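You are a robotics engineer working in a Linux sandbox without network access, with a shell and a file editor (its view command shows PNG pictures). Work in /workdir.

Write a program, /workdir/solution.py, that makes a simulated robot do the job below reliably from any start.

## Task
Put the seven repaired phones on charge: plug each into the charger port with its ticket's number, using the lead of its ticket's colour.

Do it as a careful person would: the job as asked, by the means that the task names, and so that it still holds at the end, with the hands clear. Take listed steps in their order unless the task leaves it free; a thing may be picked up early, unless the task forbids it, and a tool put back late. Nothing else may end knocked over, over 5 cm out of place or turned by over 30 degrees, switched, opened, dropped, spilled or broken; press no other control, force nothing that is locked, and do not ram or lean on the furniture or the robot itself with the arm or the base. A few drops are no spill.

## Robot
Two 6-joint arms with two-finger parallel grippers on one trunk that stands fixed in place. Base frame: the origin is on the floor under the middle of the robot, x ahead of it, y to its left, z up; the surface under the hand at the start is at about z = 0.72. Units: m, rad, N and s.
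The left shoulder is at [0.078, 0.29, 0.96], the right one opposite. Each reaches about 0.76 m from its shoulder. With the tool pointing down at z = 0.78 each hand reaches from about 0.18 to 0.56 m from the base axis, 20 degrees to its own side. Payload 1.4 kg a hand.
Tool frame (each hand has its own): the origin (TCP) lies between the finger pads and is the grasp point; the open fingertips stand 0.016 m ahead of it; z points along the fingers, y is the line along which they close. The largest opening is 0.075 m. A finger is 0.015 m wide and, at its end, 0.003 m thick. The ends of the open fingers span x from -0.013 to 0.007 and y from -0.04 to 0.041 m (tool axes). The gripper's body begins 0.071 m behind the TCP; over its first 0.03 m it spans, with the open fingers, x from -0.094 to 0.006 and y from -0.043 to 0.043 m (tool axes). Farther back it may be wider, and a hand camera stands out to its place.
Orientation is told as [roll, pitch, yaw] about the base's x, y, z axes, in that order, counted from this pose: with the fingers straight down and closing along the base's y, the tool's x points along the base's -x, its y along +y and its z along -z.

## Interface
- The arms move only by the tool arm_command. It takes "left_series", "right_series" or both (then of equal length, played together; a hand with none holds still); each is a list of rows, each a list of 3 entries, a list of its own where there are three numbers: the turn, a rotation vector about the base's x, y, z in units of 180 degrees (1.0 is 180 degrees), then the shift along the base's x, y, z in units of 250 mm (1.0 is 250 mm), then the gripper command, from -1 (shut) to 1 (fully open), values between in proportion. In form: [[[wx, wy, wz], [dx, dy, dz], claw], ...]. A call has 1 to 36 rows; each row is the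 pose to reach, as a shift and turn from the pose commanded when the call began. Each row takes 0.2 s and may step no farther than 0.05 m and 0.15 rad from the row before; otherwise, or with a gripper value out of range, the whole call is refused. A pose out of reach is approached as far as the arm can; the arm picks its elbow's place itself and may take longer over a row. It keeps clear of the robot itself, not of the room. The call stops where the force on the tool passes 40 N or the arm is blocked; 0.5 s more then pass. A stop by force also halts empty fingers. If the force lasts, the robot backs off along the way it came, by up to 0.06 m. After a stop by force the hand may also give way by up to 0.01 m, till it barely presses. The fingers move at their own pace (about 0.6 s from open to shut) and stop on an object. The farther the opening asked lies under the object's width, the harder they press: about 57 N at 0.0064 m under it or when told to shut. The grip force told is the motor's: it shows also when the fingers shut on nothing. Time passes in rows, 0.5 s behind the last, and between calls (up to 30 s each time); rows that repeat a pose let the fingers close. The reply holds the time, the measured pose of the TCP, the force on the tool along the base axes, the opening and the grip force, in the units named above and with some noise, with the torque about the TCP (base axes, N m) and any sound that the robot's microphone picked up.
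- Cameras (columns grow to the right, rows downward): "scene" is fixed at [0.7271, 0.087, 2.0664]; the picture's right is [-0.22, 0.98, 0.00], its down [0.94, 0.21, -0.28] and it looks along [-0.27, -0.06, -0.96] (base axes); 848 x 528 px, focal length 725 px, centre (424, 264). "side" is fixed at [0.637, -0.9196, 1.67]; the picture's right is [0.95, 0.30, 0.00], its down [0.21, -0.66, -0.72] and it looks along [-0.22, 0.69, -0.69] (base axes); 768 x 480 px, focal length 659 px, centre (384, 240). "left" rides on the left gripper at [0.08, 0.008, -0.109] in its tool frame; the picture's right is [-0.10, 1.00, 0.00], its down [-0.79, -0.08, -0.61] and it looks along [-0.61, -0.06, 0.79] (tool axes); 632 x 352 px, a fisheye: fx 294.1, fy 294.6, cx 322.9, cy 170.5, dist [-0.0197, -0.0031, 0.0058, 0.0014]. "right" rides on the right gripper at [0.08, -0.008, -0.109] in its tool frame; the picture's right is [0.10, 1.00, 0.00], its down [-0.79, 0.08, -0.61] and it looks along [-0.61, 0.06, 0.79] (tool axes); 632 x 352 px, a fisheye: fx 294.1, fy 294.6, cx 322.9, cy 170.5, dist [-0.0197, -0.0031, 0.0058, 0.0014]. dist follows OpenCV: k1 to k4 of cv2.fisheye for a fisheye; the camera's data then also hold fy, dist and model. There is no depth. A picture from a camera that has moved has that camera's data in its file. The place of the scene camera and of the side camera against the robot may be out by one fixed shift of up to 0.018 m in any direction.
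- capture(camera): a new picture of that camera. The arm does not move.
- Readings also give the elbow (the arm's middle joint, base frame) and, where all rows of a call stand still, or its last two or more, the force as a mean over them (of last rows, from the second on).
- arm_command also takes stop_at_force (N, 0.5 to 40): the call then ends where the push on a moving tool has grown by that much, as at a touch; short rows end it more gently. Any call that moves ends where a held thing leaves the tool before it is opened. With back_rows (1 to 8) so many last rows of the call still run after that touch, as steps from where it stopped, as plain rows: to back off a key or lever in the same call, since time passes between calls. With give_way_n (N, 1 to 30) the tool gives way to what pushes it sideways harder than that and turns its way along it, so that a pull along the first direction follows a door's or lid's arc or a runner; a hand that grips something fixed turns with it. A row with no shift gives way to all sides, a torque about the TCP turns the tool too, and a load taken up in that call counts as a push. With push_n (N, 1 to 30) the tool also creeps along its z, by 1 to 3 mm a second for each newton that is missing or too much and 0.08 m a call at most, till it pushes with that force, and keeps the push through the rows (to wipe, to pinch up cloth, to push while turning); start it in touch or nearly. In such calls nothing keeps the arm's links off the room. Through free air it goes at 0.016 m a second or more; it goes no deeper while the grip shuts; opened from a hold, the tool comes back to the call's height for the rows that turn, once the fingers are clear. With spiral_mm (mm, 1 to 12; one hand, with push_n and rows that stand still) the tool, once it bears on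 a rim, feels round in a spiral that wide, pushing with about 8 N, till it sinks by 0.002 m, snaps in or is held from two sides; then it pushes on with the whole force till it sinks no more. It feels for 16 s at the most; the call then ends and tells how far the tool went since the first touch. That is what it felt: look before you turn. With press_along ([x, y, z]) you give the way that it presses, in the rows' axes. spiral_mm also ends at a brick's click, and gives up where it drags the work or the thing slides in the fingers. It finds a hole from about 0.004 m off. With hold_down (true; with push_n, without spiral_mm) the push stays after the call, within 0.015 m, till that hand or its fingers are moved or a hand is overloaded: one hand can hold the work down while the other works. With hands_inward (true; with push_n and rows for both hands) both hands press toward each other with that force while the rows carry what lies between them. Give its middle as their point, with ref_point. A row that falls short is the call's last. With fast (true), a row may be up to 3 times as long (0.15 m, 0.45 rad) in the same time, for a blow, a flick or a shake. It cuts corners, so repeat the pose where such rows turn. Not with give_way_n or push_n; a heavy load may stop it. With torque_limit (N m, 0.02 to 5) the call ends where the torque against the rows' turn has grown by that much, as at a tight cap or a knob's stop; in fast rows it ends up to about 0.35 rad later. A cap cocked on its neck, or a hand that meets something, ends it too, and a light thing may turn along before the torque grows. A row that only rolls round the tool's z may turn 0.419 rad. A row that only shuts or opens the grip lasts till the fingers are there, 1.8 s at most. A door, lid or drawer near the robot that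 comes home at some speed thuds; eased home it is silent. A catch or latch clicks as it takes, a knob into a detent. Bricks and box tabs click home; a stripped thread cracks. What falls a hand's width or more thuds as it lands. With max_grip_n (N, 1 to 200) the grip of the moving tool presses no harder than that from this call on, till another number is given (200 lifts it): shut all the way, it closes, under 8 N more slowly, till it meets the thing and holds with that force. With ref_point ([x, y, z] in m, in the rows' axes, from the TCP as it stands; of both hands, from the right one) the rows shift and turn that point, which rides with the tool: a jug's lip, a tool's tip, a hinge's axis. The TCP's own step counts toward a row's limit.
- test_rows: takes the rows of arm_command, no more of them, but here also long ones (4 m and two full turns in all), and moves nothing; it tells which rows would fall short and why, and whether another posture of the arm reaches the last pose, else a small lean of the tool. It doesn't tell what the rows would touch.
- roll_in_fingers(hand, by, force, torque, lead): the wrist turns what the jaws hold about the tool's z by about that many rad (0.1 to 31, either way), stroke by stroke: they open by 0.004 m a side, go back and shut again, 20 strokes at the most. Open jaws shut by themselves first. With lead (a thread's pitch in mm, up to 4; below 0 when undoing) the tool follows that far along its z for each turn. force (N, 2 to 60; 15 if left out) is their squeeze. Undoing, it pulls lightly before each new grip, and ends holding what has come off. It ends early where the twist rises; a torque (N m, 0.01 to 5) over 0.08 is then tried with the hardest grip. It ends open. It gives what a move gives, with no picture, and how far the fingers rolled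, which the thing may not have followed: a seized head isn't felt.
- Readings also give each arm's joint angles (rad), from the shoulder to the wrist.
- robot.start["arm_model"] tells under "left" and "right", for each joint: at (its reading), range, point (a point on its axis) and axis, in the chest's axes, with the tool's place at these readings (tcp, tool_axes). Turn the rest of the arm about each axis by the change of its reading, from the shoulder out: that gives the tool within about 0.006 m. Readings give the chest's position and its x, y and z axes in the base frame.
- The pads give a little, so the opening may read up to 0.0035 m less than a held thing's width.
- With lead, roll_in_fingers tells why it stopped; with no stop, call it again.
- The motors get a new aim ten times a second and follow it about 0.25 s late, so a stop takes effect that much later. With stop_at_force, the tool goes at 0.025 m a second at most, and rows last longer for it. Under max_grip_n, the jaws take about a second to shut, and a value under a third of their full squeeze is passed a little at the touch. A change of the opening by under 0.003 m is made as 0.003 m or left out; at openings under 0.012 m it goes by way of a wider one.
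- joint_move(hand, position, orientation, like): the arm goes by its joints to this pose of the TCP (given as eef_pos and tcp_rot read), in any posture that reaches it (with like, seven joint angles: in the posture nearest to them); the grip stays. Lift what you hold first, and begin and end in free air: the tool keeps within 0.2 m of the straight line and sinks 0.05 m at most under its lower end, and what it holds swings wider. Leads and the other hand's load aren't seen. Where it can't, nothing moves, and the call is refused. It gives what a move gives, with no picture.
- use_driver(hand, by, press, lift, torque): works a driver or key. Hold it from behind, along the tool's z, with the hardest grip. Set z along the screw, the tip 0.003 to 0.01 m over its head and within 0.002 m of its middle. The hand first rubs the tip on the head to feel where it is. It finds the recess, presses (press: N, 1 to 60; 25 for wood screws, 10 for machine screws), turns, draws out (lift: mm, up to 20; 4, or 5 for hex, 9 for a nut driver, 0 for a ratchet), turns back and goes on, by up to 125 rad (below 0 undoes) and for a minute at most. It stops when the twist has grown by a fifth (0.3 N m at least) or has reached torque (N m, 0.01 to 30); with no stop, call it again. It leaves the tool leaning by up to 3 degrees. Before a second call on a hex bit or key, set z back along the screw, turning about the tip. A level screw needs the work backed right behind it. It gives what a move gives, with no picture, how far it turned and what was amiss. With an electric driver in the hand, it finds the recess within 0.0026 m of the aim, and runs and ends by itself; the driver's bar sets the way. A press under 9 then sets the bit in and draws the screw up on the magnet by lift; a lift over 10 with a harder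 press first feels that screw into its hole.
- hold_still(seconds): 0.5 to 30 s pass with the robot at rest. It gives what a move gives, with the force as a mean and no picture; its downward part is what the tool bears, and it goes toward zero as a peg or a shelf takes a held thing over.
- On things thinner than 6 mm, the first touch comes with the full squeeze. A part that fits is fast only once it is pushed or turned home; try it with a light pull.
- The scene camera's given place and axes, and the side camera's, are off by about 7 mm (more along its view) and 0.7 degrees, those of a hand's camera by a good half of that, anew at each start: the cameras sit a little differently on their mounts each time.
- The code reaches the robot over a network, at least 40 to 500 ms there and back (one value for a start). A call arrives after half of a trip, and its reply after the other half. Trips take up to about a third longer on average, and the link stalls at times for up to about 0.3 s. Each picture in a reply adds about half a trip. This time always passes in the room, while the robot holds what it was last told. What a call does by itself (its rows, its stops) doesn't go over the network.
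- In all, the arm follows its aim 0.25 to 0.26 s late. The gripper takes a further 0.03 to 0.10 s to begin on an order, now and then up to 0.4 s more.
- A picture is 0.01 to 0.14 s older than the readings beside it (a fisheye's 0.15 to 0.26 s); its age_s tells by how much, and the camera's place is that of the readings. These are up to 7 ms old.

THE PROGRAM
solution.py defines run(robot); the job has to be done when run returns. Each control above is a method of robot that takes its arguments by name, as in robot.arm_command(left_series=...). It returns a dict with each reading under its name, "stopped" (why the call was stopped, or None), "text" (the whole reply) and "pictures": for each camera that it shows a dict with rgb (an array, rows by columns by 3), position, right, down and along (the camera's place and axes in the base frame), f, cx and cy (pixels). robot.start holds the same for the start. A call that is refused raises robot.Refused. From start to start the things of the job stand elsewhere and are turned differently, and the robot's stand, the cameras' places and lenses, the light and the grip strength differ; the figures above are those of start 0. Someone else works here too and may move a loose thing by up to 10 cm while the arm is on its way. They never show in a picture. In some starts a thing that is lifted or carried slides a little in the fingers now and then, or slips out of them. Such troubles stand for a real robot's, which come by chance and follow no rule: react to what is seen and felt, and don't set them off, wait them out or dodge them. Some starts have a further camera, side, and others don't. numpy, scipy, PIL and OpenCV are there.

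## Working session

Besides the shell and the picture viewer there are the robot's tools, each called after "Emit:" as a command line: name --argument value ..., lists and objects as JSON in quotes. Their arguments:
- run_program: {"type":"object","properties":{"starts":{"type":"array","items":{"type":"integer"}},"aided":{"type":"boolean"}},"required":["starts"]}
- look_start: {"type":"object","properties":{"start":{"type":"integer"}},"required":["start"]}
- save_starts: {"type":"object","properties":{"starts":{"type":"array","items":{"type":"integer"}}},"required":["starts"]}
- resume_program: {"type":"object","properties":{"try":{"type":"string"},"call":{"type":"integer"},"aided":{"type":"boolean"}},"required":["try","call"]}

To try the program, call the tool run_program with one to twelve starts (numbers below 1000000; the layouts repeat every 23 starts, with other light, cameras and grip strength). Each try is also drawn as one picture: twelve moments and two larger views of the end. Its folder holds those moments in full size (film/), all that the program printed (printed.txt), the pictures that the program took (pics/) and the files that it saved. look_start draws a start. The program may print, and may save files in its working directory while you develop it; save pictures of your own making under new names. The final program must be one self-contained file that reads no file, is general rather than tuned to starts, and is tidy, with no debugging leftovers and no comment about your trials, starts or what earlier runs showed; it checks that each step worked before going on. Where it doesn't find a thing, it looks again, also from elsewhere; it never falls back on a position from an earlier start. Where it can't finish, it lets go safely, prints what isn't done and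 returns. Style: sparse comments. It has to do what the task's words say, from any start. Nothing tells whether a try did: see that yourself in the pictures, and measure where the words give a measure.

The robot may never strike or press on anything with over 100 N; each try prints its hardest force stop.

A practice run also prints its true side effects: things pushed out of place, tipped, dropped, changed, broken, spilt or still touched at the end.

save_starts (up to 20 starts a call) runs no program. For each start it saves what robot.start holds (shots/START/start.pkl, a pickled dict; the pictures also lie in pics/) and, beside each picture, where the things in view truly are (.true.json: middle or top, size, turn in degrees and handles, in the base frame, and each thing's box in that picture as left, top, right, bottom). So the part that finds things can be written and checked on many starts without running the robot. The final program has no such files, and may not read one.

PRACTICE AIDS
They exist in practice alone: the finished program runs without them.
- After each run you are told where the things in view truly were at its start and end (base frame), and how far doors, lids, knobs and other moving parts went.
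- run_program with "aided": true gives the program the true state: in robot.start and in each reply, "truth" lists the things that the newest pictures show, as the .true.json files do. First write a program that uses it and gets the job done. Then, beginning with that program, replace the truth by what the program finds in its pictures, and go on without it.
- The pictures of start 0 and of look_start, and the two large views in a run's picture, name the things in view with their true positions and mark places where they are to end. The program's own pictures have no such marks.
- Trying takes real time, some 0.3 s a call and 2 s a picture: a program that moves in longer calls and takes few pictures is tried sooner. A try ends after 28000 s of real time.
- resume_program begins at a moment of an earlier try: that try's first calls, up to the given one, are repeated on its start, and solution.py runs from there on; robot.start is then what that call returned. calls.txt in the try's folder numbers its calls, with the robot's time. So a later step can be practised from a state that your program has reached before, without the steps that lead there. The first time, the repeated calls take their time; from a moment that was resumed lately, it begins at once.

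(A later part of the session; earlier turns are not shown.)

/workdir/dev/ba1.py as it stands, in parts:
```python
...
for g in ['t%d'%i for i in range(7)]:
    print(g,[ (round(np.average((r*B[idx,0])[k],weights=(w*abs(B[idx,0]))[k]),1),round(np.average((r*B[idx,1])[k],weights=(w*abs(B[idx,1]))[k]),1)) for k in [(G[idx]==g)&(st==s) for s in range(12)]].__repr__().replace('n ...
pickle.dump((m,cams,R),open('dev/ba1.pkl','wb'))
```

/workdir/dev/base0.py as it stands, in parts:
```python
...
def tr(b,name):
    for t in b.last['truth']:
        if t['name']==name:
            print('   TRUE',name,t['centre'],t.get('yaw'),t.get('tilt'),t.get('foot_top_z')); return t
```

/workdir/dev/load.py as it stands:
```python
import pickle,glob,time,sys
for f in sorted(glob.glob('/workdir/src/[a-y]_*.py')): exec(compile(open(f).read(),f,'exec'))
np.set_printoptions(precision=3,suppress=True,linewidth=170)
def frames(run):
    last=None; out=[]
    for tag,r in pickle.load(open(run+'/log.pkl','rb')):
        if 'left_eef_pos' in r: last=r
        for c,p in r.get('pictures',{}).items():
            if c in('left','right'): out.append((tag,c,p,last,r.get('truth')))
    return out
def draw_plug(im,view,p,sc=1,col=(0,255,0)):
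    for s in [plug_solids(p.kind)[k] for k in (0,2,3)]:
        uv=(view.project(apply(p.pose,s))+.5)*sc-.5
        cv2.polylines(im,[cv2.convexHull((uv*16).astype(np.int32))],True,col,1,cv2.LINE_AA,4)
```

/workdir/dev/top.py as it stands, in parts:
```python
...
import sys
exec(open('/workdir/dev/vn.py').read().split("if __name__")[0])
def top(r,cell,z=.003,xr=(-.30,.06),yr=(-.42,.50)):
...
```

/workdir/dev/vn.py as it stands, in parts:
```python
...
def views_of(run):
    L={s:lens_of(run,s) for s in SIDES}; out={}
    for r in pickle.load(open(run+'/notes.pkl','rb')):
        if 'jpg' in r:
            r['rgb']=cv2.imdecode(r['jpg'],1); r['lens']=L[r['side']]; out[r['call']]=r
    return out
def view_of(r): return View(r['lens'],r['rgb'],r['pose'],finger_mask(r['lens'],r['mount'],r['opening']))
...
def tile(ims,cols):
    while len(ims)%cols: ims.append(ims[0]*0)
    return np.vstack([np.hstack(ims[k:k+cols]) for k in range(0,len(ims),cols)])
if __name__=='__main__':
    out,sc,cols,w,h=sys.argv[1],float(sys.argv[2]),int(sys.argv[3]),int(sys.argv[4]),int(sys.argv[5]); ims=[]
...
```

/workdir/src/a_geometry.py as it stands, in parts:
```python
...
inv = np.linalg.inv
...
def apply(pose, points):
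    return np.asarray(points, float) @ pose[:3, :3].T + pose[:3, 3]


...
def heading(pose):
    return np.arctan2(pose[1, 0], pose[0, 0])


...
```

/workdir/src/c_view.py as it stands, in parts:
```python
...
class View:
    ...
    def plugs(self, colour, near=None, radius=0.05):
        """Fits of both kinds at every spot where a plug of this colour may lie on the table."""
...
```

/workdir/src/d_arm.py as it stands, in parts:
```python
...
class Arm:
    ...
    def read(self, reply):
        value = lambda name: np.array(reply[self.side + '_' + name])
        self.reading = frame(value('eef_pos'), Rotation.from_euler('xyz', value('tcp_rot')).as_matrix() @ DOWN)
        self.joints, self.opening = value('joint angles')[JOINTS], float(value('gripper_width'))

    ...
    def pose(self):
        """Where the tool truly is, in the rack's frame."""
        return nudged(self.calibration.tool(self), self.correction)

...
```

View /workdir/v/a.png

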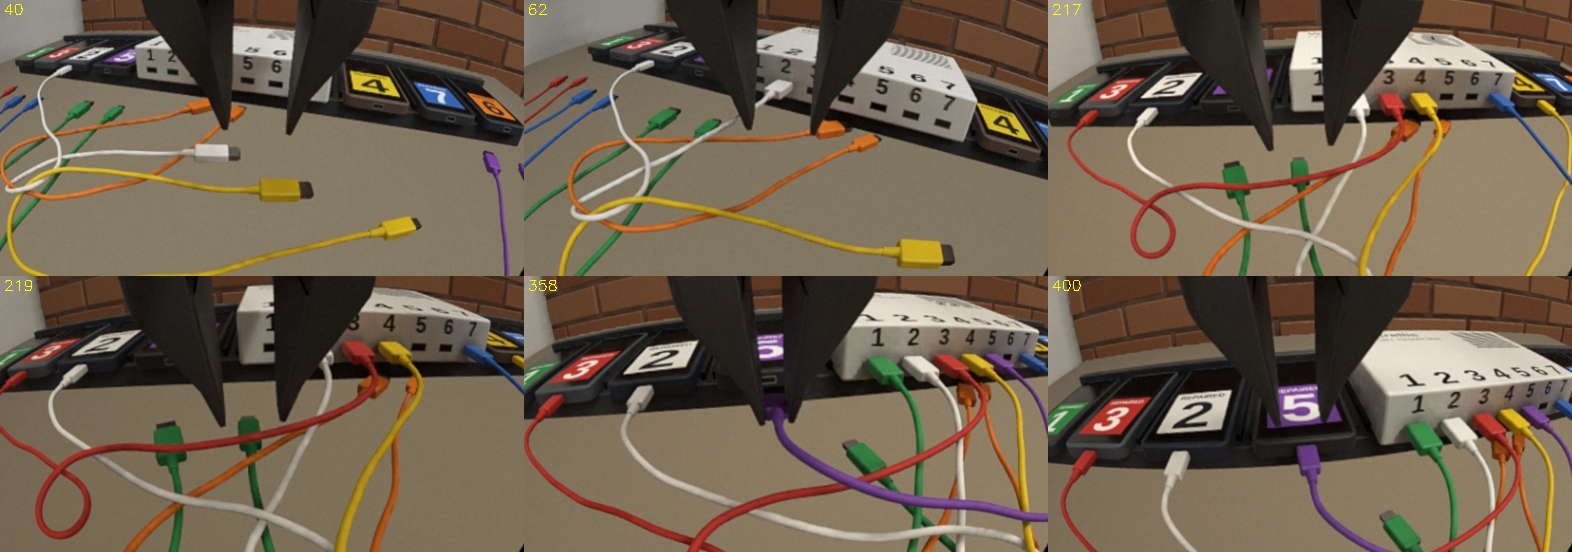

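```bash
cd /workdir; cat > dev/st.py <<'EOF'
import sys,re
num=lambda l:[float(x) for x in re.findall(r'-?\d+\.?\d*(?:e-?\d+)?',l.split(' ',2)[2])]
for run in sys.argv[1:]:
    row=None
    for l in open(run+'/notes.txt'):
        w=l.split()
        if w[1]=='==':
            if row and 'touch' in row: print(row)
            row='%s %s%s %s'%(w[0],w[3][:3],w[4][0],w[5][0]); n=0
        elif w[1]=='held': v=num(l); row+=' h%.1f in%.1f'%(v[0],v[1])
        elif w[1]=='hold': v=num(l); row+=' sl%.1f m%.2f p%.1f m%.2f'%(v[3],v[4],v[6],v[7])
        elif w[1]=='touch': v=num(l); row+=' touch%.1f'%v[0]
        elif w[1]=='try': n+=1; v=num(l); last=v[3:6]; row+=' t%.1f,%.1f,%.1f'%tuple(last) if n<4 else ''
        elif w[1]=='push' and n<4: v=num(l); row+=' P%.1f'%v[1]
        elif w[1]=='seat' and 'seat' not in row: v=num(l); row+=' seat%.1f m%.2f'%(v[0],v[3])
    if 'touch' in row: print(row)
EOF
python3 dev/st.py runs/015_start0 runs/015_start5 runs/015_start10 | sed 's/touch/T/'; for s in 0 5 10; do tail -32 runs/015_start$s/notes.txt | grep seat | sed 's/[][]/ /g' | awk '{printf "%s%s %.1f m%.2f; ",substr($3,1,3),substr($4,1,1),$5,$(NF-1)}'; echo; done
```

```text
18 oraw r h1.4 in3.7 sl-0.1 m0.03 p4.1 m0.01 T1.8 t5.3,0.0,1.2 P10.1 seat0.6 m0.04
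38 oran r h-0.3 in4.6 sl0.2 m0.02 p3.6 m0.01 T2.2 t2.2,-0.5,-1.2 t2.3,-0.4,-0.4 t2.4,0.5,0.7 sl0.2 m0.02 p3.0 m0.01 touch2.3 seat2.0 m0.08
84 grew r h-0.4 in4.4 sl-0.7 m0.15 p4.9 m0.12 T3.8 t7.5,-1.2,0.7 P12.3 seat1.0 m0.03
245 yelw r h6.7 in1.0 sl-0.8 m0.01 p2.8 m0.01 T3.2 t3.2,0.2,-0.4 P3.3 t5.2,-1.9,0.4 P11.8 seat0.6 m0.05
284 yeln r h2.4 in3.7 sl0.2 m0.13 p-1.1 m0.13 T3.1 t3.9,0.1,-1.4 P9.8 seat-0.3 m0.06
302 purw r h1.3 in5.7 sl-0.2 m0.05 p4.7 m0.02 T3.1 t6.5,-1.5,1.1 P11.0 seat1.0 m0.03
339 purn l h-0.7 in1.4 sl0.0 m0.04 p3.1 m0.04 T1.2 t3.4,-0.1,0.3 P7.9 seat1.4 m0.05
440 bluw r h0.9 in3.9 sl-1.0 m0.02 p4.6 m0.01 T-6.5 t1.4,1.2,1.2 P7.1 P10.7 seat1.9 m0.05
530 redn l h0.1 in8.6 sl0.6 m0.04 p4.9 m0.02 T2.4 t4.9,-0.6,0.1 P8.8 seat1.4 m0.04
560 redw l h3.2 in2.2 sl-0.2 m0.06 p4.7 m0.03 T2.6 t6.4,1.8,2.4 P7.4 P11.9 seat1.1 m0.02
18 oraw l h0.0 in4.3 sl-0.1 m0.02 p3.4 m0.01 T2.5 t6.5,1.6,0.9 P11.3 seat0.1 m0.03
39 oran r h0.7 in3.5 sl0.4 m0.01 p1.3 m0.01 T0.8 t3.3,-0.1,0.1 P7.4 seat1.6 m0.08
58 gren l h-0.2 in4.4 sl-0.2 m0.12 p5.8 m0.09 T2.2 t2.4,-0.3,-1.9 t3.8,-1.2,0.5 P8.6 seat1.8 m0.04
80 grew l h0.2 in3.3 sl-0.3 m0.09 p4.5 m0.07 T3.2 t2.9,-0.3,-2.3 t3.0,0.4,-0.8 t6.5,1.2,0.8 P11.9 seat0.9 m0.03
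100 whin l h-0.1 in1.2 sl0.2 m0.21 p3.7 m0.22 T2.4 t4.2,0.4,0.4 P8.4 seat1.1 m0.06
120 whiw l h-1.3 in1.0 sl0.0 m0.05 p-2.2 m0.05 T3.0 t5.6,0.0,0.6 P11.0 seat0.7 m0.04
157 purw r h2.3 in5.7 sl-0.2 m0.04 p4.5 m0.01 T3.7 t5.7,-1.4,1.5 P6.1 P7.6 P12.2 seat0.9 m0.04
196 purn l h-0.2 in3.1 sl-0.3 m0.07 p7.6 m0.02 T3.1 t5.4,0.3,0.3 P9.3 seat2.3 m0.06
227 yelw r h4.6 in1.1 sl-0.4 m0.01 p2.1 m0.01 T4.2 t4.3,-0.0,0.5 P4.2 t7.9,-2.2,0.5 P13.1 seat0.4 m0.03
266 yeln r h-0.2 in1.4 sl-0.3 m0.01 p1.6 m0.00 T2.7 t5.5,0.2,0.2 P9.3 seat1.8 m0.08
284 bluw l h-0.2 in1.7 sl-0.2 m0.03 p3.8 m0.01 T1.8 t4.0,5.8,-2.5 P4.1 P4.2 P4.3 t7.5,1.5,-0.1 P8.3 P13.1 seat1.3 m0.04
356 redn l h0.7 in3.2 sl-0.0 m0.02 p3.0 m0.01 T2.2 t4.1,-0.4,0.7 P8.5 seat1.2 m0.04
375 redw l h0.4 in4.5 sl-0.4 m0.02 p3.8 m0.01 T3.3 t3.6,-0.0,-1.4 P3.5 t6.8,1.5,0.7 P12.1 seat0.3 m0.04
18 whin l h-0.0 in1.9 sl-0.0 m0.26 p-4.3 m0.26 T2.8 t5.2,0.5,0.1 P9.1 seat1.1 m0.03
40 whiw l h-1.6 in4.9 sl-0.2 m0.03 p1.2 m0.03 T4.6 t8.1,0.6,1.3 P13.8 seat2.1 m0.04
66 yelw l h-1.3 in1.4 sl-0.3 m0.02 p3.1 m0.00 T2.0 t5.0,0.8,0.9 P10.2 seat-0.0 m0.03
85 yeln r h-1.1 in1.4 sl-0.1 m0.01 p0.9 m0.01 T3.2 t4.0,-0.3,0.9 P9.2 seat1.6 m0.07
135 blun r h-0.7 in1.8 sl0.1 m0.02 p3.6 m0.01 T2.6 t4.4,1.4,1.4 P8.7 seat2.3 m0.09
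156 bluw r h-0.6 in3.4 sl0.3 m0.04 p4.2 m0.01 T3.6 t7.5,-0.0,2.1 P11.8 seat1.2 m0.04
174 redw l h0.2 in2.9 sl-0.1 m0.03 p3.1 m0.02 T3.3 t3.6,0.6,0.4 P3.5 t7.3,2.4,0.7 P12.2 seat0.2 m0.03
197 redn l h-0.3 in1.4 sl0.5 m0.04 p0.1 m0.04 T1.8 t4.4,-0.3,-0.4 P8.3 seat1.1 m0.04
285 grew l h-0.4 in-2.3 sl-0.1 m0.20 p4.1 m0.19 T4.2 t4.3,-0.3,0.2 P4.6 t4.4,-0.2,1.1 P4.2 t8.0,2.3,1.2 P13.0 seat1.1 m0.02
308 purw r h-0.7 in2.2 sl-0.2 m0.02 p2.2 m0.02 T3.8 t4.0,0.8,-1.3 P3.8 t8.2,-1.8,1.5 P12.8 seat0.4 m0.03
348 purn l h-0.4 in1.9 sl-0.1 m0.16 p9.4 m0.07 T3.9 t5.9,-1.3,1.6 P6.0 P6.1 P7.3 t6.7,-0.2,1.2 P6.8 P7.0 P7.6 t7.0,0.1,1.6 P6.8 P7.0 P7.5 seat0.4 m0.10
redw 1.1 m0.02; yelw 0.4 m0.04; oraw -4.5 m0.44; redw 1.0 m0.02; purw 0.7 m0.02; purn 2.0 m0.03; grew 18.5 m0.99; redn 1.2 m0.03; purn 1.5 m0.09; bluw 0.9 m0.02; yelw -0.3 m0.09; oraw -4.1 m0.51; redw 0.7 m0.03; purw 0.9 m0.04; grew 34.1 m0.98; yeln 1.0 m0.07; oran 1.4 m0.04; 
redw 0.3 m0.04; oraw -0.4 m0.14; purn 2.0 m0.03; yelw 0.1 m0.02; redw -0.0 m0.02; purw 0.7 m0.03; grew 0.3 m0.02; whiw -0.3 m0.05; redn 0.9 m0.02; purn 1.5 m0.10; gren 1.3 m0.03; whin 2.6 m0.75; oraw 0.0 m0.12; bluw 0.5 m0.05; yelw 0.3 m0.03; redw 0.3 m0.02; purw 0.7 m0.02; grew 0.6 m0.02; whiw 0.4 m0.02; yeln 1.6 m0.05; oran 0.1 m0.97; 
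purn 0.4 m0.10; purn 0.7 m0.02; purw 0.8 m0.02; yelw 0.5 m0.02; grew 0.5 m0.02; whiw 0.7 m0.03; redw 0.4 m0.02; purn 0.7 m0.13; whin 1.0 m0.04; redn 1.1 m0.02; bluw 0.7 m0.02; purw 0.4 m0.02; yelw 0.2 m0.05; grew 0.6 m0.02; whiw 0.2 m0.01; redw 0.3 m0.02; blun 2.2 m0.07; yeln 1.4 m0.04; 
```

```bash
cd /workdir; cat > dev/q1.py <<'EOF'
exec(open('/workdir/dev/vn.py').read().split("if __name__")[0])
V=views_of('runs/015_start0'); ims=[]
for c,col in ((104,'green'),(82,'green'),(130,'white'),(146,'white'),(168,'white'),(198,'white'),(440,'blue'),(234,'yellow')):
    r=V[c]; v=view_of(r); F=v.plugs(col)
    T=[t for t in (r['truth'] or []) if col+' plug' in t['name']]
    print(c,col,[(np.round(f[0].pose[:2,3]*1e3),round(np.degrees(heading(f[0].pose))),['%.2f/%.2f'%(p.misfit,p.seen) for p in f]) for f in F])
    print('    truth',[(t['name'][0],np.round(apply(inv(r['rack']),t['centre'])*1e3),t['yaw']+90,t['tilt'],t['foot_top_z']) for t in T])
    im=np.ascontiguousarray(r['rgb'][...,::-1]); big=cv2.resize(im,None,fx=2,fy=2,interpolation=cv2.INTER_CUBIC)
    for f in F: draw_plug(big,v,min(f,key=lambda p:p.misfit),2,(255,0,255))
    ims.append(big[140:520,440:840][::-1,::-1].copy()); cv2.putText(ims[-1],str(c),(3,14),0,.5,(0,255,255),1)
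cv2.imwrite('v/a.png',tile(ims,4))
EOF
python3 dev/q1.py 2>&1 | sed 's/array//g; s/np.float64//g'
```

```text
104 green [(([ -2., 159.]), -168, ['0.01/0.68', '0.07/0.88']), (([-65., -34.]), 88, ['0.41/1.00', '0.32/1.00']), (([-54., -89.]), 69, ['0.46/0.67', '0.36/0.81'])]
    truth [('w', ([-16.,  79.,  33.]), 0.0, 91, [0.749, 0.757]), ('n', ([-69., -47.,  12.]), 143.0, 62, [0.717, 0.747])]
82 green [(([-85., -58.]), 93, ['0.48/0.65', '0.37/0.82'])]
    truth [('w', ([-113.,   18.,    4.]), 91.0, 90, [0.72, 0.728]), ('n', ([-91., -64.,   5.]), 94.0, 82, [0.719, 0.732])]
130 white [(([-39., -85.]), 71, ['0.14/1.00', '0.08/1.00']), (([-147.,  334.]), 165, ['0.13/0.94', '0.07/0.94']), (([-122.,  323.]), -27, ['0.17/1.00', '0.08/1.00']), (([ -71., -104.]), 22, ['0.36/0.85', '0.28/0.81'])]
    truth [('w', ([-46., -90.,   6.]), 244.0, 84, [0.719, 0.732]), ('n', ([ -75., -109.,    5.]), 200.0, 89, [0.72, 0.728])]
146 white [(([-323.,   66.]), 77, ['0.16/0.88', '0.14/0.98']), (([-323.,   31.]), -104, ['0.14/0.84', '0.11/0.97']), (([-184.,  288.]), -165, ['0.12/1.00', '0.06/1.00']), (([-138.,  286.]), -9, ['0.13/0.98', '0.07/0.97']), (([-142.,  337.]), 163, ['0.12/0.94', '0.09/0.97']), (([-225.,  290.]), -10, ['0.14/1.00', '0.06/1.00']), (([-249.,  297.]), -20, ['0.16/0.99', '0.11/0.99']), (([ -68., -107.]), 11, ['0.37/0.73', '0.24/0.83']), (([-287.,  399.]), -118, ['0.11/0.90', '0.08/1.00']), (([-41., -85.]), 65, ['0.33/0.51', '0.22/0.53'])]
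    truth [('w', ([-46., -90.,   7.]), 244.0, 84, [0.719, 0.732]), ('n', ([ -75., -109.,    6.]), 200.0, 89, [0.72, 0.728])]
168 white [(([-40., -85.]), 70, ['0.13/1.00', '0.08/0.99']), (([-133.,  327.]), 165, ['0.15/0.95', '0.08/0.95']), (([ -71., -105.]), 22, ['0.35/0.85', '0.26/0.81']), (([-184.,  351.]), -26, ['0.37/0.41', '0.26/0.74'])]
    truth [('w', ([-46., -90.,   7.]), 244.0, 84, [0.719, 0.732]), ('n', ([ -75., -109.,    6.]), 200.0, 89, [0.72, 0.728])]
198 white [(([-319.,   85.]), -106, ['0.17/0.91', '0.22/0.99']), (([-319.,  100.]), -107, ['0.17/0.92', '0.23/0.99']), (([-319.,   59.]), -109, ['0.17/0.92', '0.22/1.00']), (([-318.,  149.]), 72, ['0.17/0.91', '0.21/0.99']), (([-318.,  132.]), -107, ['0.19/0.92', '0.25/1.00']), (([-319.,  111.]), -110, ['0.17/0.91', '0.27/1.00']), (([-319.,   37.]), -106, ['0.15/0.91', '0.19/1.00']), (([-319.,  164.]), -109, ['0.17/0.92', '0.21/0.98']), (([-320.,  188.]), -111, ['0.16/0.92', '0.21/0.97']), (([-29., -83.]), 64, ['0.09/1.00', '0.10/1.00'])]
    truth [('w', ([-34., -88.,   8.]), 246.0, 83, [0.719, 0.733]), ('n', ([ -65., -103.,    6.]), 201.0, 86, [0.72, 0.729])]
440 blue [(([ -97., -105.]), -50, ['0.02/1.00', '0.20/1.00']), (([-47.,  12.]), -152, ['0.37/0.66', '0.27/0.69'])]
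    truth []
234 yellow [(([ -39., -117.]), 165, ['0.06/0.94', '0.11/0.99']), (([ -63., -165.]), -12, ['0.48/0.72', '0.34/0.82'])]
    truth [('w', ([ -46., -122.,    6.]), -18.0, 91, [0.72, 0.729]), ('n', ([ -65., -172.,    6.]), -13.0, 90, [0.72, 0.727])]
```

View /workdir/v/a.png

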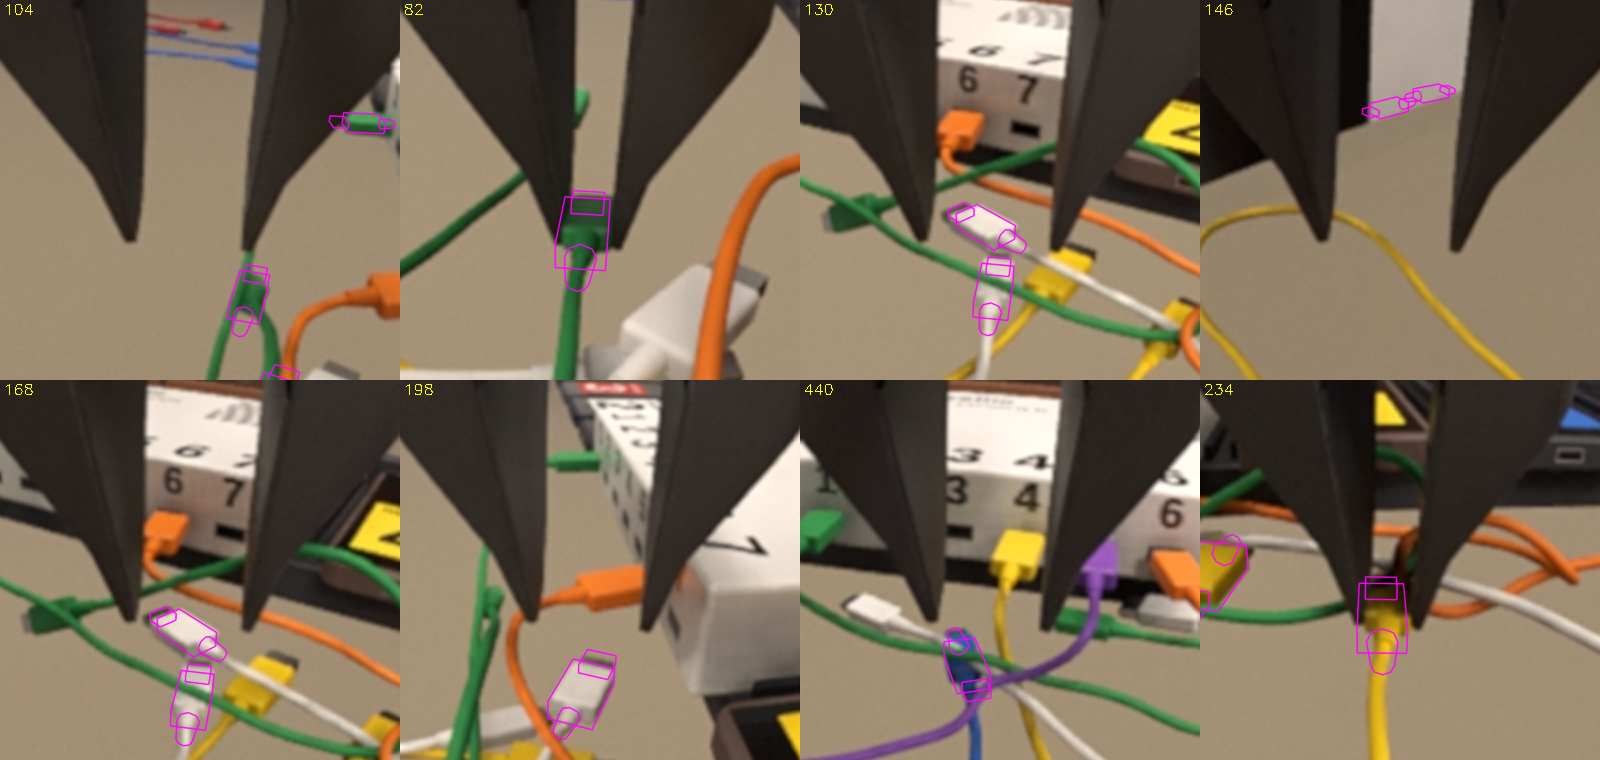

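```bash
cd /workdir; wc -l src/*.py dev/*; cat src/a_geometry.py src/b_rack.py
```

```text
    208 src/a_geometry.py
    103 src/b_rack.py
    194 src/c_view.py
    180 src/d_arm.py
    504 src/e_job.py
     11 src/z_main.py
    214 dev/all011.pkl
      1 dev/am0.py
     31 dev/ba0.py
   5598 dev/ba1.pkl
     28 dev/ba1.py
     38 dev/base0.py
     23 dev/base1.py
      3 dev/build.sh
     23 dev/c1.py
     14 dev/d1.py
     33 dev/em0.py
     16 dev/em1.py
      8 dev/f1.py
     43 dev/f2.pkl
     42 dev/f2.py
      9 dev/fing.py
     36 dev/geo.py
     19 dev/kin.py
     14 dev/load.py
     41 dev/lock0.py
     59 dev/locks.pkl
     16 dev/mont.py
     15 dev/o1.py
    816 dev/p1.pkl
     24 dev/p1.py
     10 dev/p2.py
     17 dev/p3.py
     11 dev/p4.py
     11 dev/q1.py
      9 dev/raw.py
     17 dev/reach.py
      8 dev/s1.py
     18 dev/sm.py
     16 dev/st.py
     19 dev/t1.py
     29 dev/t2.py
     11 dev/t3.py
      9 dev/t4.py
     24 dev/tail.py
     13 dev/top.py
    114 dev/trk.py
     38 dev/vn.py
     26 dev/x1.py
     17 dev/x2.py
     16 dev/zoom.py
   8797 total
"""Puts the seven repaired phones on charge.

All planning is done in the rack's frame: origin on the table under the middle of the
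charger's face, x into the rack, y to the left, z up. The hand cameras find their own
pose in that frame from the rack's edges, so the arms' reading errors drop out.
"""
import itertools
from collections import Counter, namedtuple
from contextlib import suppress

import cv2
import numpy as np
from scipy.optimize import least_squares, linear_sum_assignment
from scipy.spatial.transform import Rotation

MM = 0.001
X, Y, Z = np.eye(3)
SIDES = {'left': 1, 'right': -1}
TABLE_HEIGHT = 0.72
inv = np.linalg.inv
norm = np.linalg.norm


# ---------------------------------------------------------------- geometry

def turn(vector):
    return Rotation.from_rotvec(vector).as_matrix()


def rotvec(matrix):
    return Rotation.from_matrix(matrix).as_rotvec()


def frame(position=(0, 0, 0), axes=np.eye(3)):
    pose = np.eye(4)
    pose[:3, :3], pose[:3, 3] = axes, position
    return pose


def flat(x, y, z, yaw=0.0):
    return frame((x, y, z), turn(Z * yaw))


def apply(pose, points):
    return np.asarray(points, float) @ pose[:3, :3].T + pose[:3, 3]


def nudged(pose, step):
    """The pose turned about its own origin by step[:3] and shifted by step[3:]."""
    return frame(pose[:3, 3] + step[3:], turn(step[:3]) @ pose[:3, :3])


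def shifted(pose, shift):
    return frame(pose[:3, 3] + shift, pose[:3, :3])


def gap(goal, pose):
    return np.r_[rotvec(goal[:3, :3] @ pose[:3, :3].T), goal[:3, 3] - pose[:3, 3]]


def heading(pose):
    return np.arctan2(pose[1, 0], pose[0, 0])


def squared(axes):
    u, _, v = np.linalg.svd(np.array(axes, float))
    return u @ v


def ramp(value, low, high):
    return np.clip((value - low) / (high - low), 0, 1)


def sample(image, uv):
    grid = uv.astype(np.float32).reshape(len(uv), -1, 2)
    values = cv2.remap(image, grid[..., 0], grid[..., 1], cv2.INTER_LINEAR)
    return values.reshape(uv.shape[:-1] + image.shape[2:])


def grown(mask, pixels):
    kernel = cv2.getStructuringElement(cv2.MORPH_ELLIPSE, (2 * pixels + 1,) * 2)
    return cv2.dilate(mask.astype(np.uint8), kernel) > 0


class Lens:
    def __init__(self, picture):
        self.focal = np.array([picture['f'], picture['fy']])
        self.centre = np.array([picture['cx'], picture['cy']])
        self.terms = np.r_[picture['dist'][::-1], 1.0]
        rows, columns = np.indices(picture['rgb'].shape[:2])
        m = (np.dstack([columns, rows]) - self.centre) / self.focal
        radius = norm(m, axis=2) + 1e-9
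        angle = radius
        for _ in range(6):
            angle = radius / np.polyval(self.terms, angle ** 2)
        self.rays = np.dstack([m * (np.sin(angle) / radius)[..., None], np.cos(angle)])
        self.rim = radius > 1.04
        self.rim[[0, 1, -2, -1]] = self.rim[:, [0, 1, -2, -1]] = True

    def project(self, pose, points):
        q = (points - pose[:3, 3]) @ pose[:3, :3]
        radius = np.hypot(q[..., 0], q[..., 1]) + 1e-12
        angle = np.arctan2(radius, q[..., 2])
        scale = angle * np.polyval(self.terms, angle ** 2) / radius
        return q[..., :2] * scale[..., None] * self.focal + self.centre


# ---------------------------------------------------------------- edge fitting

Edges = namedtuple('Edges', 'points along bright part')


def edges_of(lines):
    """Sample points on lines given as (from, to, bright side, count, part)."""
    rows = []
    for a, b, bright, count, part in lines:
        a, b = np.array(a, float), np.array(b, float)
        rows += [(a + (b - a) * (k + 1) / (count + 1), (b - a) / norm(b - a), bright, part)
                 for k in range(count)]
    return Edges(*map(np.array, zip(*rows)))


def rectangle(middle, u, v, sign, counts, part):
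    lines = []
    for s in (1, -1):
        lines.append((middle + s * v - u, middle + s * v + u, -s * sign * v / norm(v), counts[0], part))
        lines.append((middle + s * u - v, middle + s * u + v, -s * sign * u / norm(u), counts[1], part))
    return lines


def edge_normals(lens, pose, edges):
    uv = lens.project(pose, edges.points)
    along = lens.project(pose, edges.points + 1e-4 * edges.along) - uv
    bright = lens.project(pose, edges.points + 1e-4 * edges.bright) - uv
    normal = along[:, ::-1] * [-1, 1] / norm(along, axis=1, keepdims=True)
    return uv, normal * np.sign((normal * bright).sum(1))[:, None]


def edge_offsets(grey, uv, normal, reach):
    """How far along each normal the picture's edge lies, and how clear it is."""
    steps = np.arange(-reach - 1, reach + 1.01, 0.5)
    profile = sample(grey, uv[:, None] + steps[None, :, None] * normal[:, None])
    rise, steps, i = profile[:, 4:] - profile[:, :-4], steps[2:-2], np.arange(len(uv))
    k = np.argmax((rise * np.exp(-0.5 * (steps / reach) ** 2))[:, 1:-1], 1) + 1
    for _ in range(2):
        k = np.clip(k + (rise[i, k + 1] > rise[i, k]) - (rise[i, k - 1] > rise[i, k]), 1, len(steps) - 2)
    a, b, c = rise[i, k - 1], rise[i, k], rise[i, k + 1]
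    offset = steps[k] + 0.25 * (a - c) / np.minimum(a - 2 * b + c, -1e-6)
    return offset.clip(-reach, reach), ramp(b / (profile[i, k + 2] + 25), 0.08, 0.38) * (b >= a) * (b >= c)


EdgeFit = namedtuple('EdgeFit', 'pose information matched share')


def fit_edges(lens, grey, pose, edges, spread, reaches=(7, 5, 4, 3, 2, 2), guess=None):
    """The camera pose near `pose` at which the model's edges lie on the picture's."""
    step = np.zeros(6) if guess is None else gap(guess, pose)
    prior = np.diag(np.repeat(spread, 3) ** -2.0)
    if len(edges.points) < 10:
        return EdgeFit(pose, prior, 0, 0.0)
    for reach in reaches:
        uv, normal = edge_normals(lens, nudged(pose, step), edges)
        offset, clear = edge_offsets(grey, uv, normal, reach)
        slope = np.array([((lens.project(nudged(pose, step + d), edges.points) - uv) * normal).sum(1)
                          for d in 1e-5 * np.eye(6)]).T / 1e-5
        change = np.zeros(6)
        for _ in range(6):
            weight = clear / (1 + ((offset - slope @ change) * 4 / reach) ** 2) ** 2
            information = slope.T @ (slope * weight[:, None]) + prior
            change = np.linalg.solve(information, slope.T @ (weight * offset) - prior @ step)
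        step = step + change
    matched = (clear > 0.2) & (abs(offset - slope @ change) < 0.8)
    return EdgeFit(nudged(pose, step), information, matched.sum(), matched.mean())


def grey_of(rgb):
    return cv2.GaussianBlur(rgb.max(2).astype(np.float32), (0, 0), 0.6)


# ---------------------------------------------------------------- fingers

FINGER_BACK = MM * np.array([(5.45, 2.86, 13.9), (5.7, 7.6, -13.7), (6.0, 20.45, -45)])
FINGER_FRONT = MM * np.array([(-5.7, 0, 13.9), (-22, 0.3, -5), (-52, 2.45, -38)])
FINGER_TIP = MM * np.array([5.45, 0, 13.9])


def finger_edges(opening):
    lines = []
    for s in (1, -1):
        back, front, tip = [(p + Y * opening / 2) * [1, s, 1] for p in (FINGER_BACK, FINGER_FRONT, FINGER_TIP)]
        lines += [(back[k], back[k + 1], s * Y, 7, 'back') for k in (0, 1)]
        lines += [(front[k], front[k + 1], -s * Y, 7, 'front') for k in (0, 1)]
        lines.append((tip + s * Y * MM, back[0] - s * Y * MM, Z, 3, 'tip'))
    return edges_of(lines)


def finger_mask(lens, mount, opening):
    mask = np.zeros(lens.rim.shape, np.uint8)
    root = MM * np.array([(6, 25, -55), (6, 26, -70), (6, 0, -70), (-60, 2, -60), (-30, 25, -60)])
    ends = (np.vstack([FINGER_TIP, FINGER_BACK[:2], FINGER_FRONT[:2]]),
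            np.vstack([FINGER_BACK[1:], FINGER_FRONT[1:], root]))
    for s, corners in itertools.product((1, -1), ends):
        uv = lens.project(mount, (corners + Y * opening / 2) * [1, s, 1])
        cv2.fillConvexPoly(mask, cv2.convexHull((uv * 16).astype(np.int32)), 1, shift=4)
    top = lens.project(mount, MM * np.array([0, 0, -62.0]))
    mask[int(top[1]):, 110:530] = 1
    return (mask > 0) | lens.rim


# ---------------------------------------------------------------- rack

CHARGER = MM * np.array([(0, -107.3, 20.1), (148.6, 107.3, 58.3)])
BASE_FRONT, BASE_ENDS = 14.1 * MM, (-0.3655, 0.4475)
PHONE_Y = [0.157 + 0.08165 * k for k in (3, 2, 1, 0)] + [-0.157 - 0.08165 * k for k in (0, 1, 2)]
TICKET_X, TICKET_Z, TICKET_HALF = 48.1 * MM, 31.45 * MM, (31.5 * MM, 25.4 * MM)


def charger_port(number):
    return MM * np.array([0, (4 - number) * 28.0, 31.3])


def phone_port(slot):
    return np.array([-0.8 * MM, PHONE_Y[slot], 25.1 * MM])


def ticket_pose(slot, skew):
    return flat(TICKET_X, PHONE_Y[slot], TICKET_Z, skew)


def rack_edges(skews):
    (x0, _, z0), (x1, y, z1) = CHARGER
    lines = [((x0, -y, z0), (x0, y, z0), Z, 24, 'charger'), ((x1, -y, z1), (x1, y, z1), -X, 12, 'charger'),
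             ((BASE_FRONT, BASE_ENDS[0], 0), (BASE_FRONT, BASE_ENDS[1], 0), -X, 60, 'base')]
    for s in (1, -1):
        lines += [((x0, s * y, z0), (x0, s * y, z1), -s * Y, 5, 'flank'),
                  ((x0, s * y, z1), (x1, s * y, z1), -s * Y, 8, 'flank')]
    for k, skew in enumerate(skews):
        u, v, _, middle = ticket_pose(k, skew)[:3].T
        lines += rectangle(middle, u * TICKET_HALF[0], v * TICKET_HALF[1], 1, (6, 6), 'ticket %d' % k)
        lines += rectangle(charger_port(k + 1), Y * 6.75 * MM, Z * 2.87 * MM, -1, (3, 1), 'port')
        lines += rectangle(phone_port(k), Y * 4.3 * MM, Z * 1.2 * MM, -1, (3, 1), 'socket')
    return edges_of(lines)


def behind_charger(eye, points):
    ray = eye - points
    a, b = (CHARGER[0] + 0.5 * MM - points) / ray, (CHARGER[1] - 0.5 * MM - points) / ray
    enter, leave = np.minimum(a, b).max(-1), np.maximum(a, b).min(-1)
    return (enter < leave) & (leave > 0)


def in_sight(edges, lens, pose, hidden):
    eye, points, part = pose[:3, 3], edges.points, edges.part
    ray = eye - points
    face_size = -ray[:, 0] / (ray ** 2).sum(1)
    seen = sample((~hidden).astype(np.float32), lens.project(pose, points)) > 0.99
    seen &= ~behind_charger(eye, points)
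    seen &= (part != 'flank') | (ray[:, 1] * points[:, 1] < 0)
    seen &= (part != 'base') | (ray[:, 2] * BASE_FRONT < -ray[:, 0] * 0.017)
    seen &= ((part != 'socket') | (face_size > 3.3)) & ((part != 'port') | (face_size > 1.7))
    return Edges(*(column[seen] for column in edges))


def best_aim(lens, grey, pose, edges, hidden, reach):
    """The turn of the camera, up to `reach` pixels, that best lays the edges on the picture."""
    if len(edges.points) < 10:
        return pose
    uv, normal = edge_normals(lens, pose, edges)
    soft = cv2.GaussianBlur(np.log(grey + 25), (0, 0), 2)
    slope = np.dstack([cv2.Sobel(soft, -1, 1, 0), cv2.Sobel(soft, -1, 0, 1)]) / 8
    slope *= (~hidden / (norm(slope, axis=2) + 0.05))[..., None]
    angles = np.arange(-reach, reach + 1, 2) / lens.focal[0]
    turns = np.array(list(itertools.product(angles, angles, angles[::2])))
    flow = np.array([lens.project(pose @ frame(axes=turn(d)), edges.points) - uv for d in 1e-4 * np.eye(3)]) / 1e-4
    score = (sample(slope, uv + np.einsum('tk,knd->tnd', turns, flow)) * normal).sum((1, 2))
    return pose @ frame(axes=turn(turns[score.argmax()]))


def track_rack(lens, grey, pose, edges, hidden, spread, reach):
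    guess = best_aim(lens, grey, pose, in_sight(edges, lens, pose, hidden), hidden, reach) if reach else pose
    return fit_edges(lens, grey, pose, in_sight(edges, lens, guess, hidden), spread, guess=guess)


def find_rack(lens, grey, pose, edges, hidden):
    """Searches the whole table for the rack's pattern of light and dark; `pose` is in the base frame."""
    cell, corner = 0.008, np.array([-0.06, -0.42, 0])
    x, y = np.meshgrid(np.arange(corner[0], 0.17, cell), np.arange(corner[1], 0.5, cell), indexing='ij')
    pattern = np.zeros(x.shape, np.float32)
    pattern[(x < -0.02) | (y < BASE_ENDS[0] - 0.015) | (y > BASE_ENDS[1] + 0.015)] = 0.5
    pattern[(x > 0) & (x < 0.14) & (y > BASE_ENDS[0]) & (y < BASE_ENDS[1]) & (abs(y) > 0.14)] = -1
    pattern[(x > 0.01) & (x < 0.15) & (abs(y) < 0.09)] = 1
    for middle in PHONE_Y:
        pattern[(abs(x - TICKET_X) < TICKET_HALF[0]) & (abs(y - middle) < TICKET_HALF[1])] = 1
    light = np.log(grey + 8)
    level = np.percentile(light[:150][~hidden[:150]], [8, 60]).mean()
    light = cv2.GaussianBlur((np.tanh(4 * (light - level)) * ~hidden).astype(np.float32), (0, 0), 1.5)
    x, y = np.meshgrid(np.arange(0.2, 0.95, cell), np.arange(-0.85, 0.85, cell), indexing='ij')
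    grid, tilts, found = np.dstack([x, y, np.full(x.shape, TICKET_Z)]), np.radians([-6, -3, 0, 3, 6]), []
    for yaw, roll, pitch in itertools.product(np.radians(np.arange(-20, 21, 4)), tilts, tilts):
        camera = inv(flat(0, 0, TABLE_HEIGHT, yaw)) @ nudged(pose, np.r_[roll, pitch, 0, 0, 0, 0])
        match = cv2.matchTemplate(sample(light, lens.project(camera, grid)), pattern, cv2.TM_CCORR)
        at = np.unravel_index(match.argmax(), match.shape)
        found.append((match[at], shifted(camera, corner - grid[at] * [1, 1, 0])))
    fits = []
    for _, camera in sorted(found, key=lambda item: -item[0])[:4]:
        for reach in (10, 0):
            fit = track_rack(lens, grey, camera, edges, hidden, (0.06, 0.03), reach)
            camera = fit.pose
        fits.append(fit)
    return max(fits, key=lambda fit: fit.matched)
```

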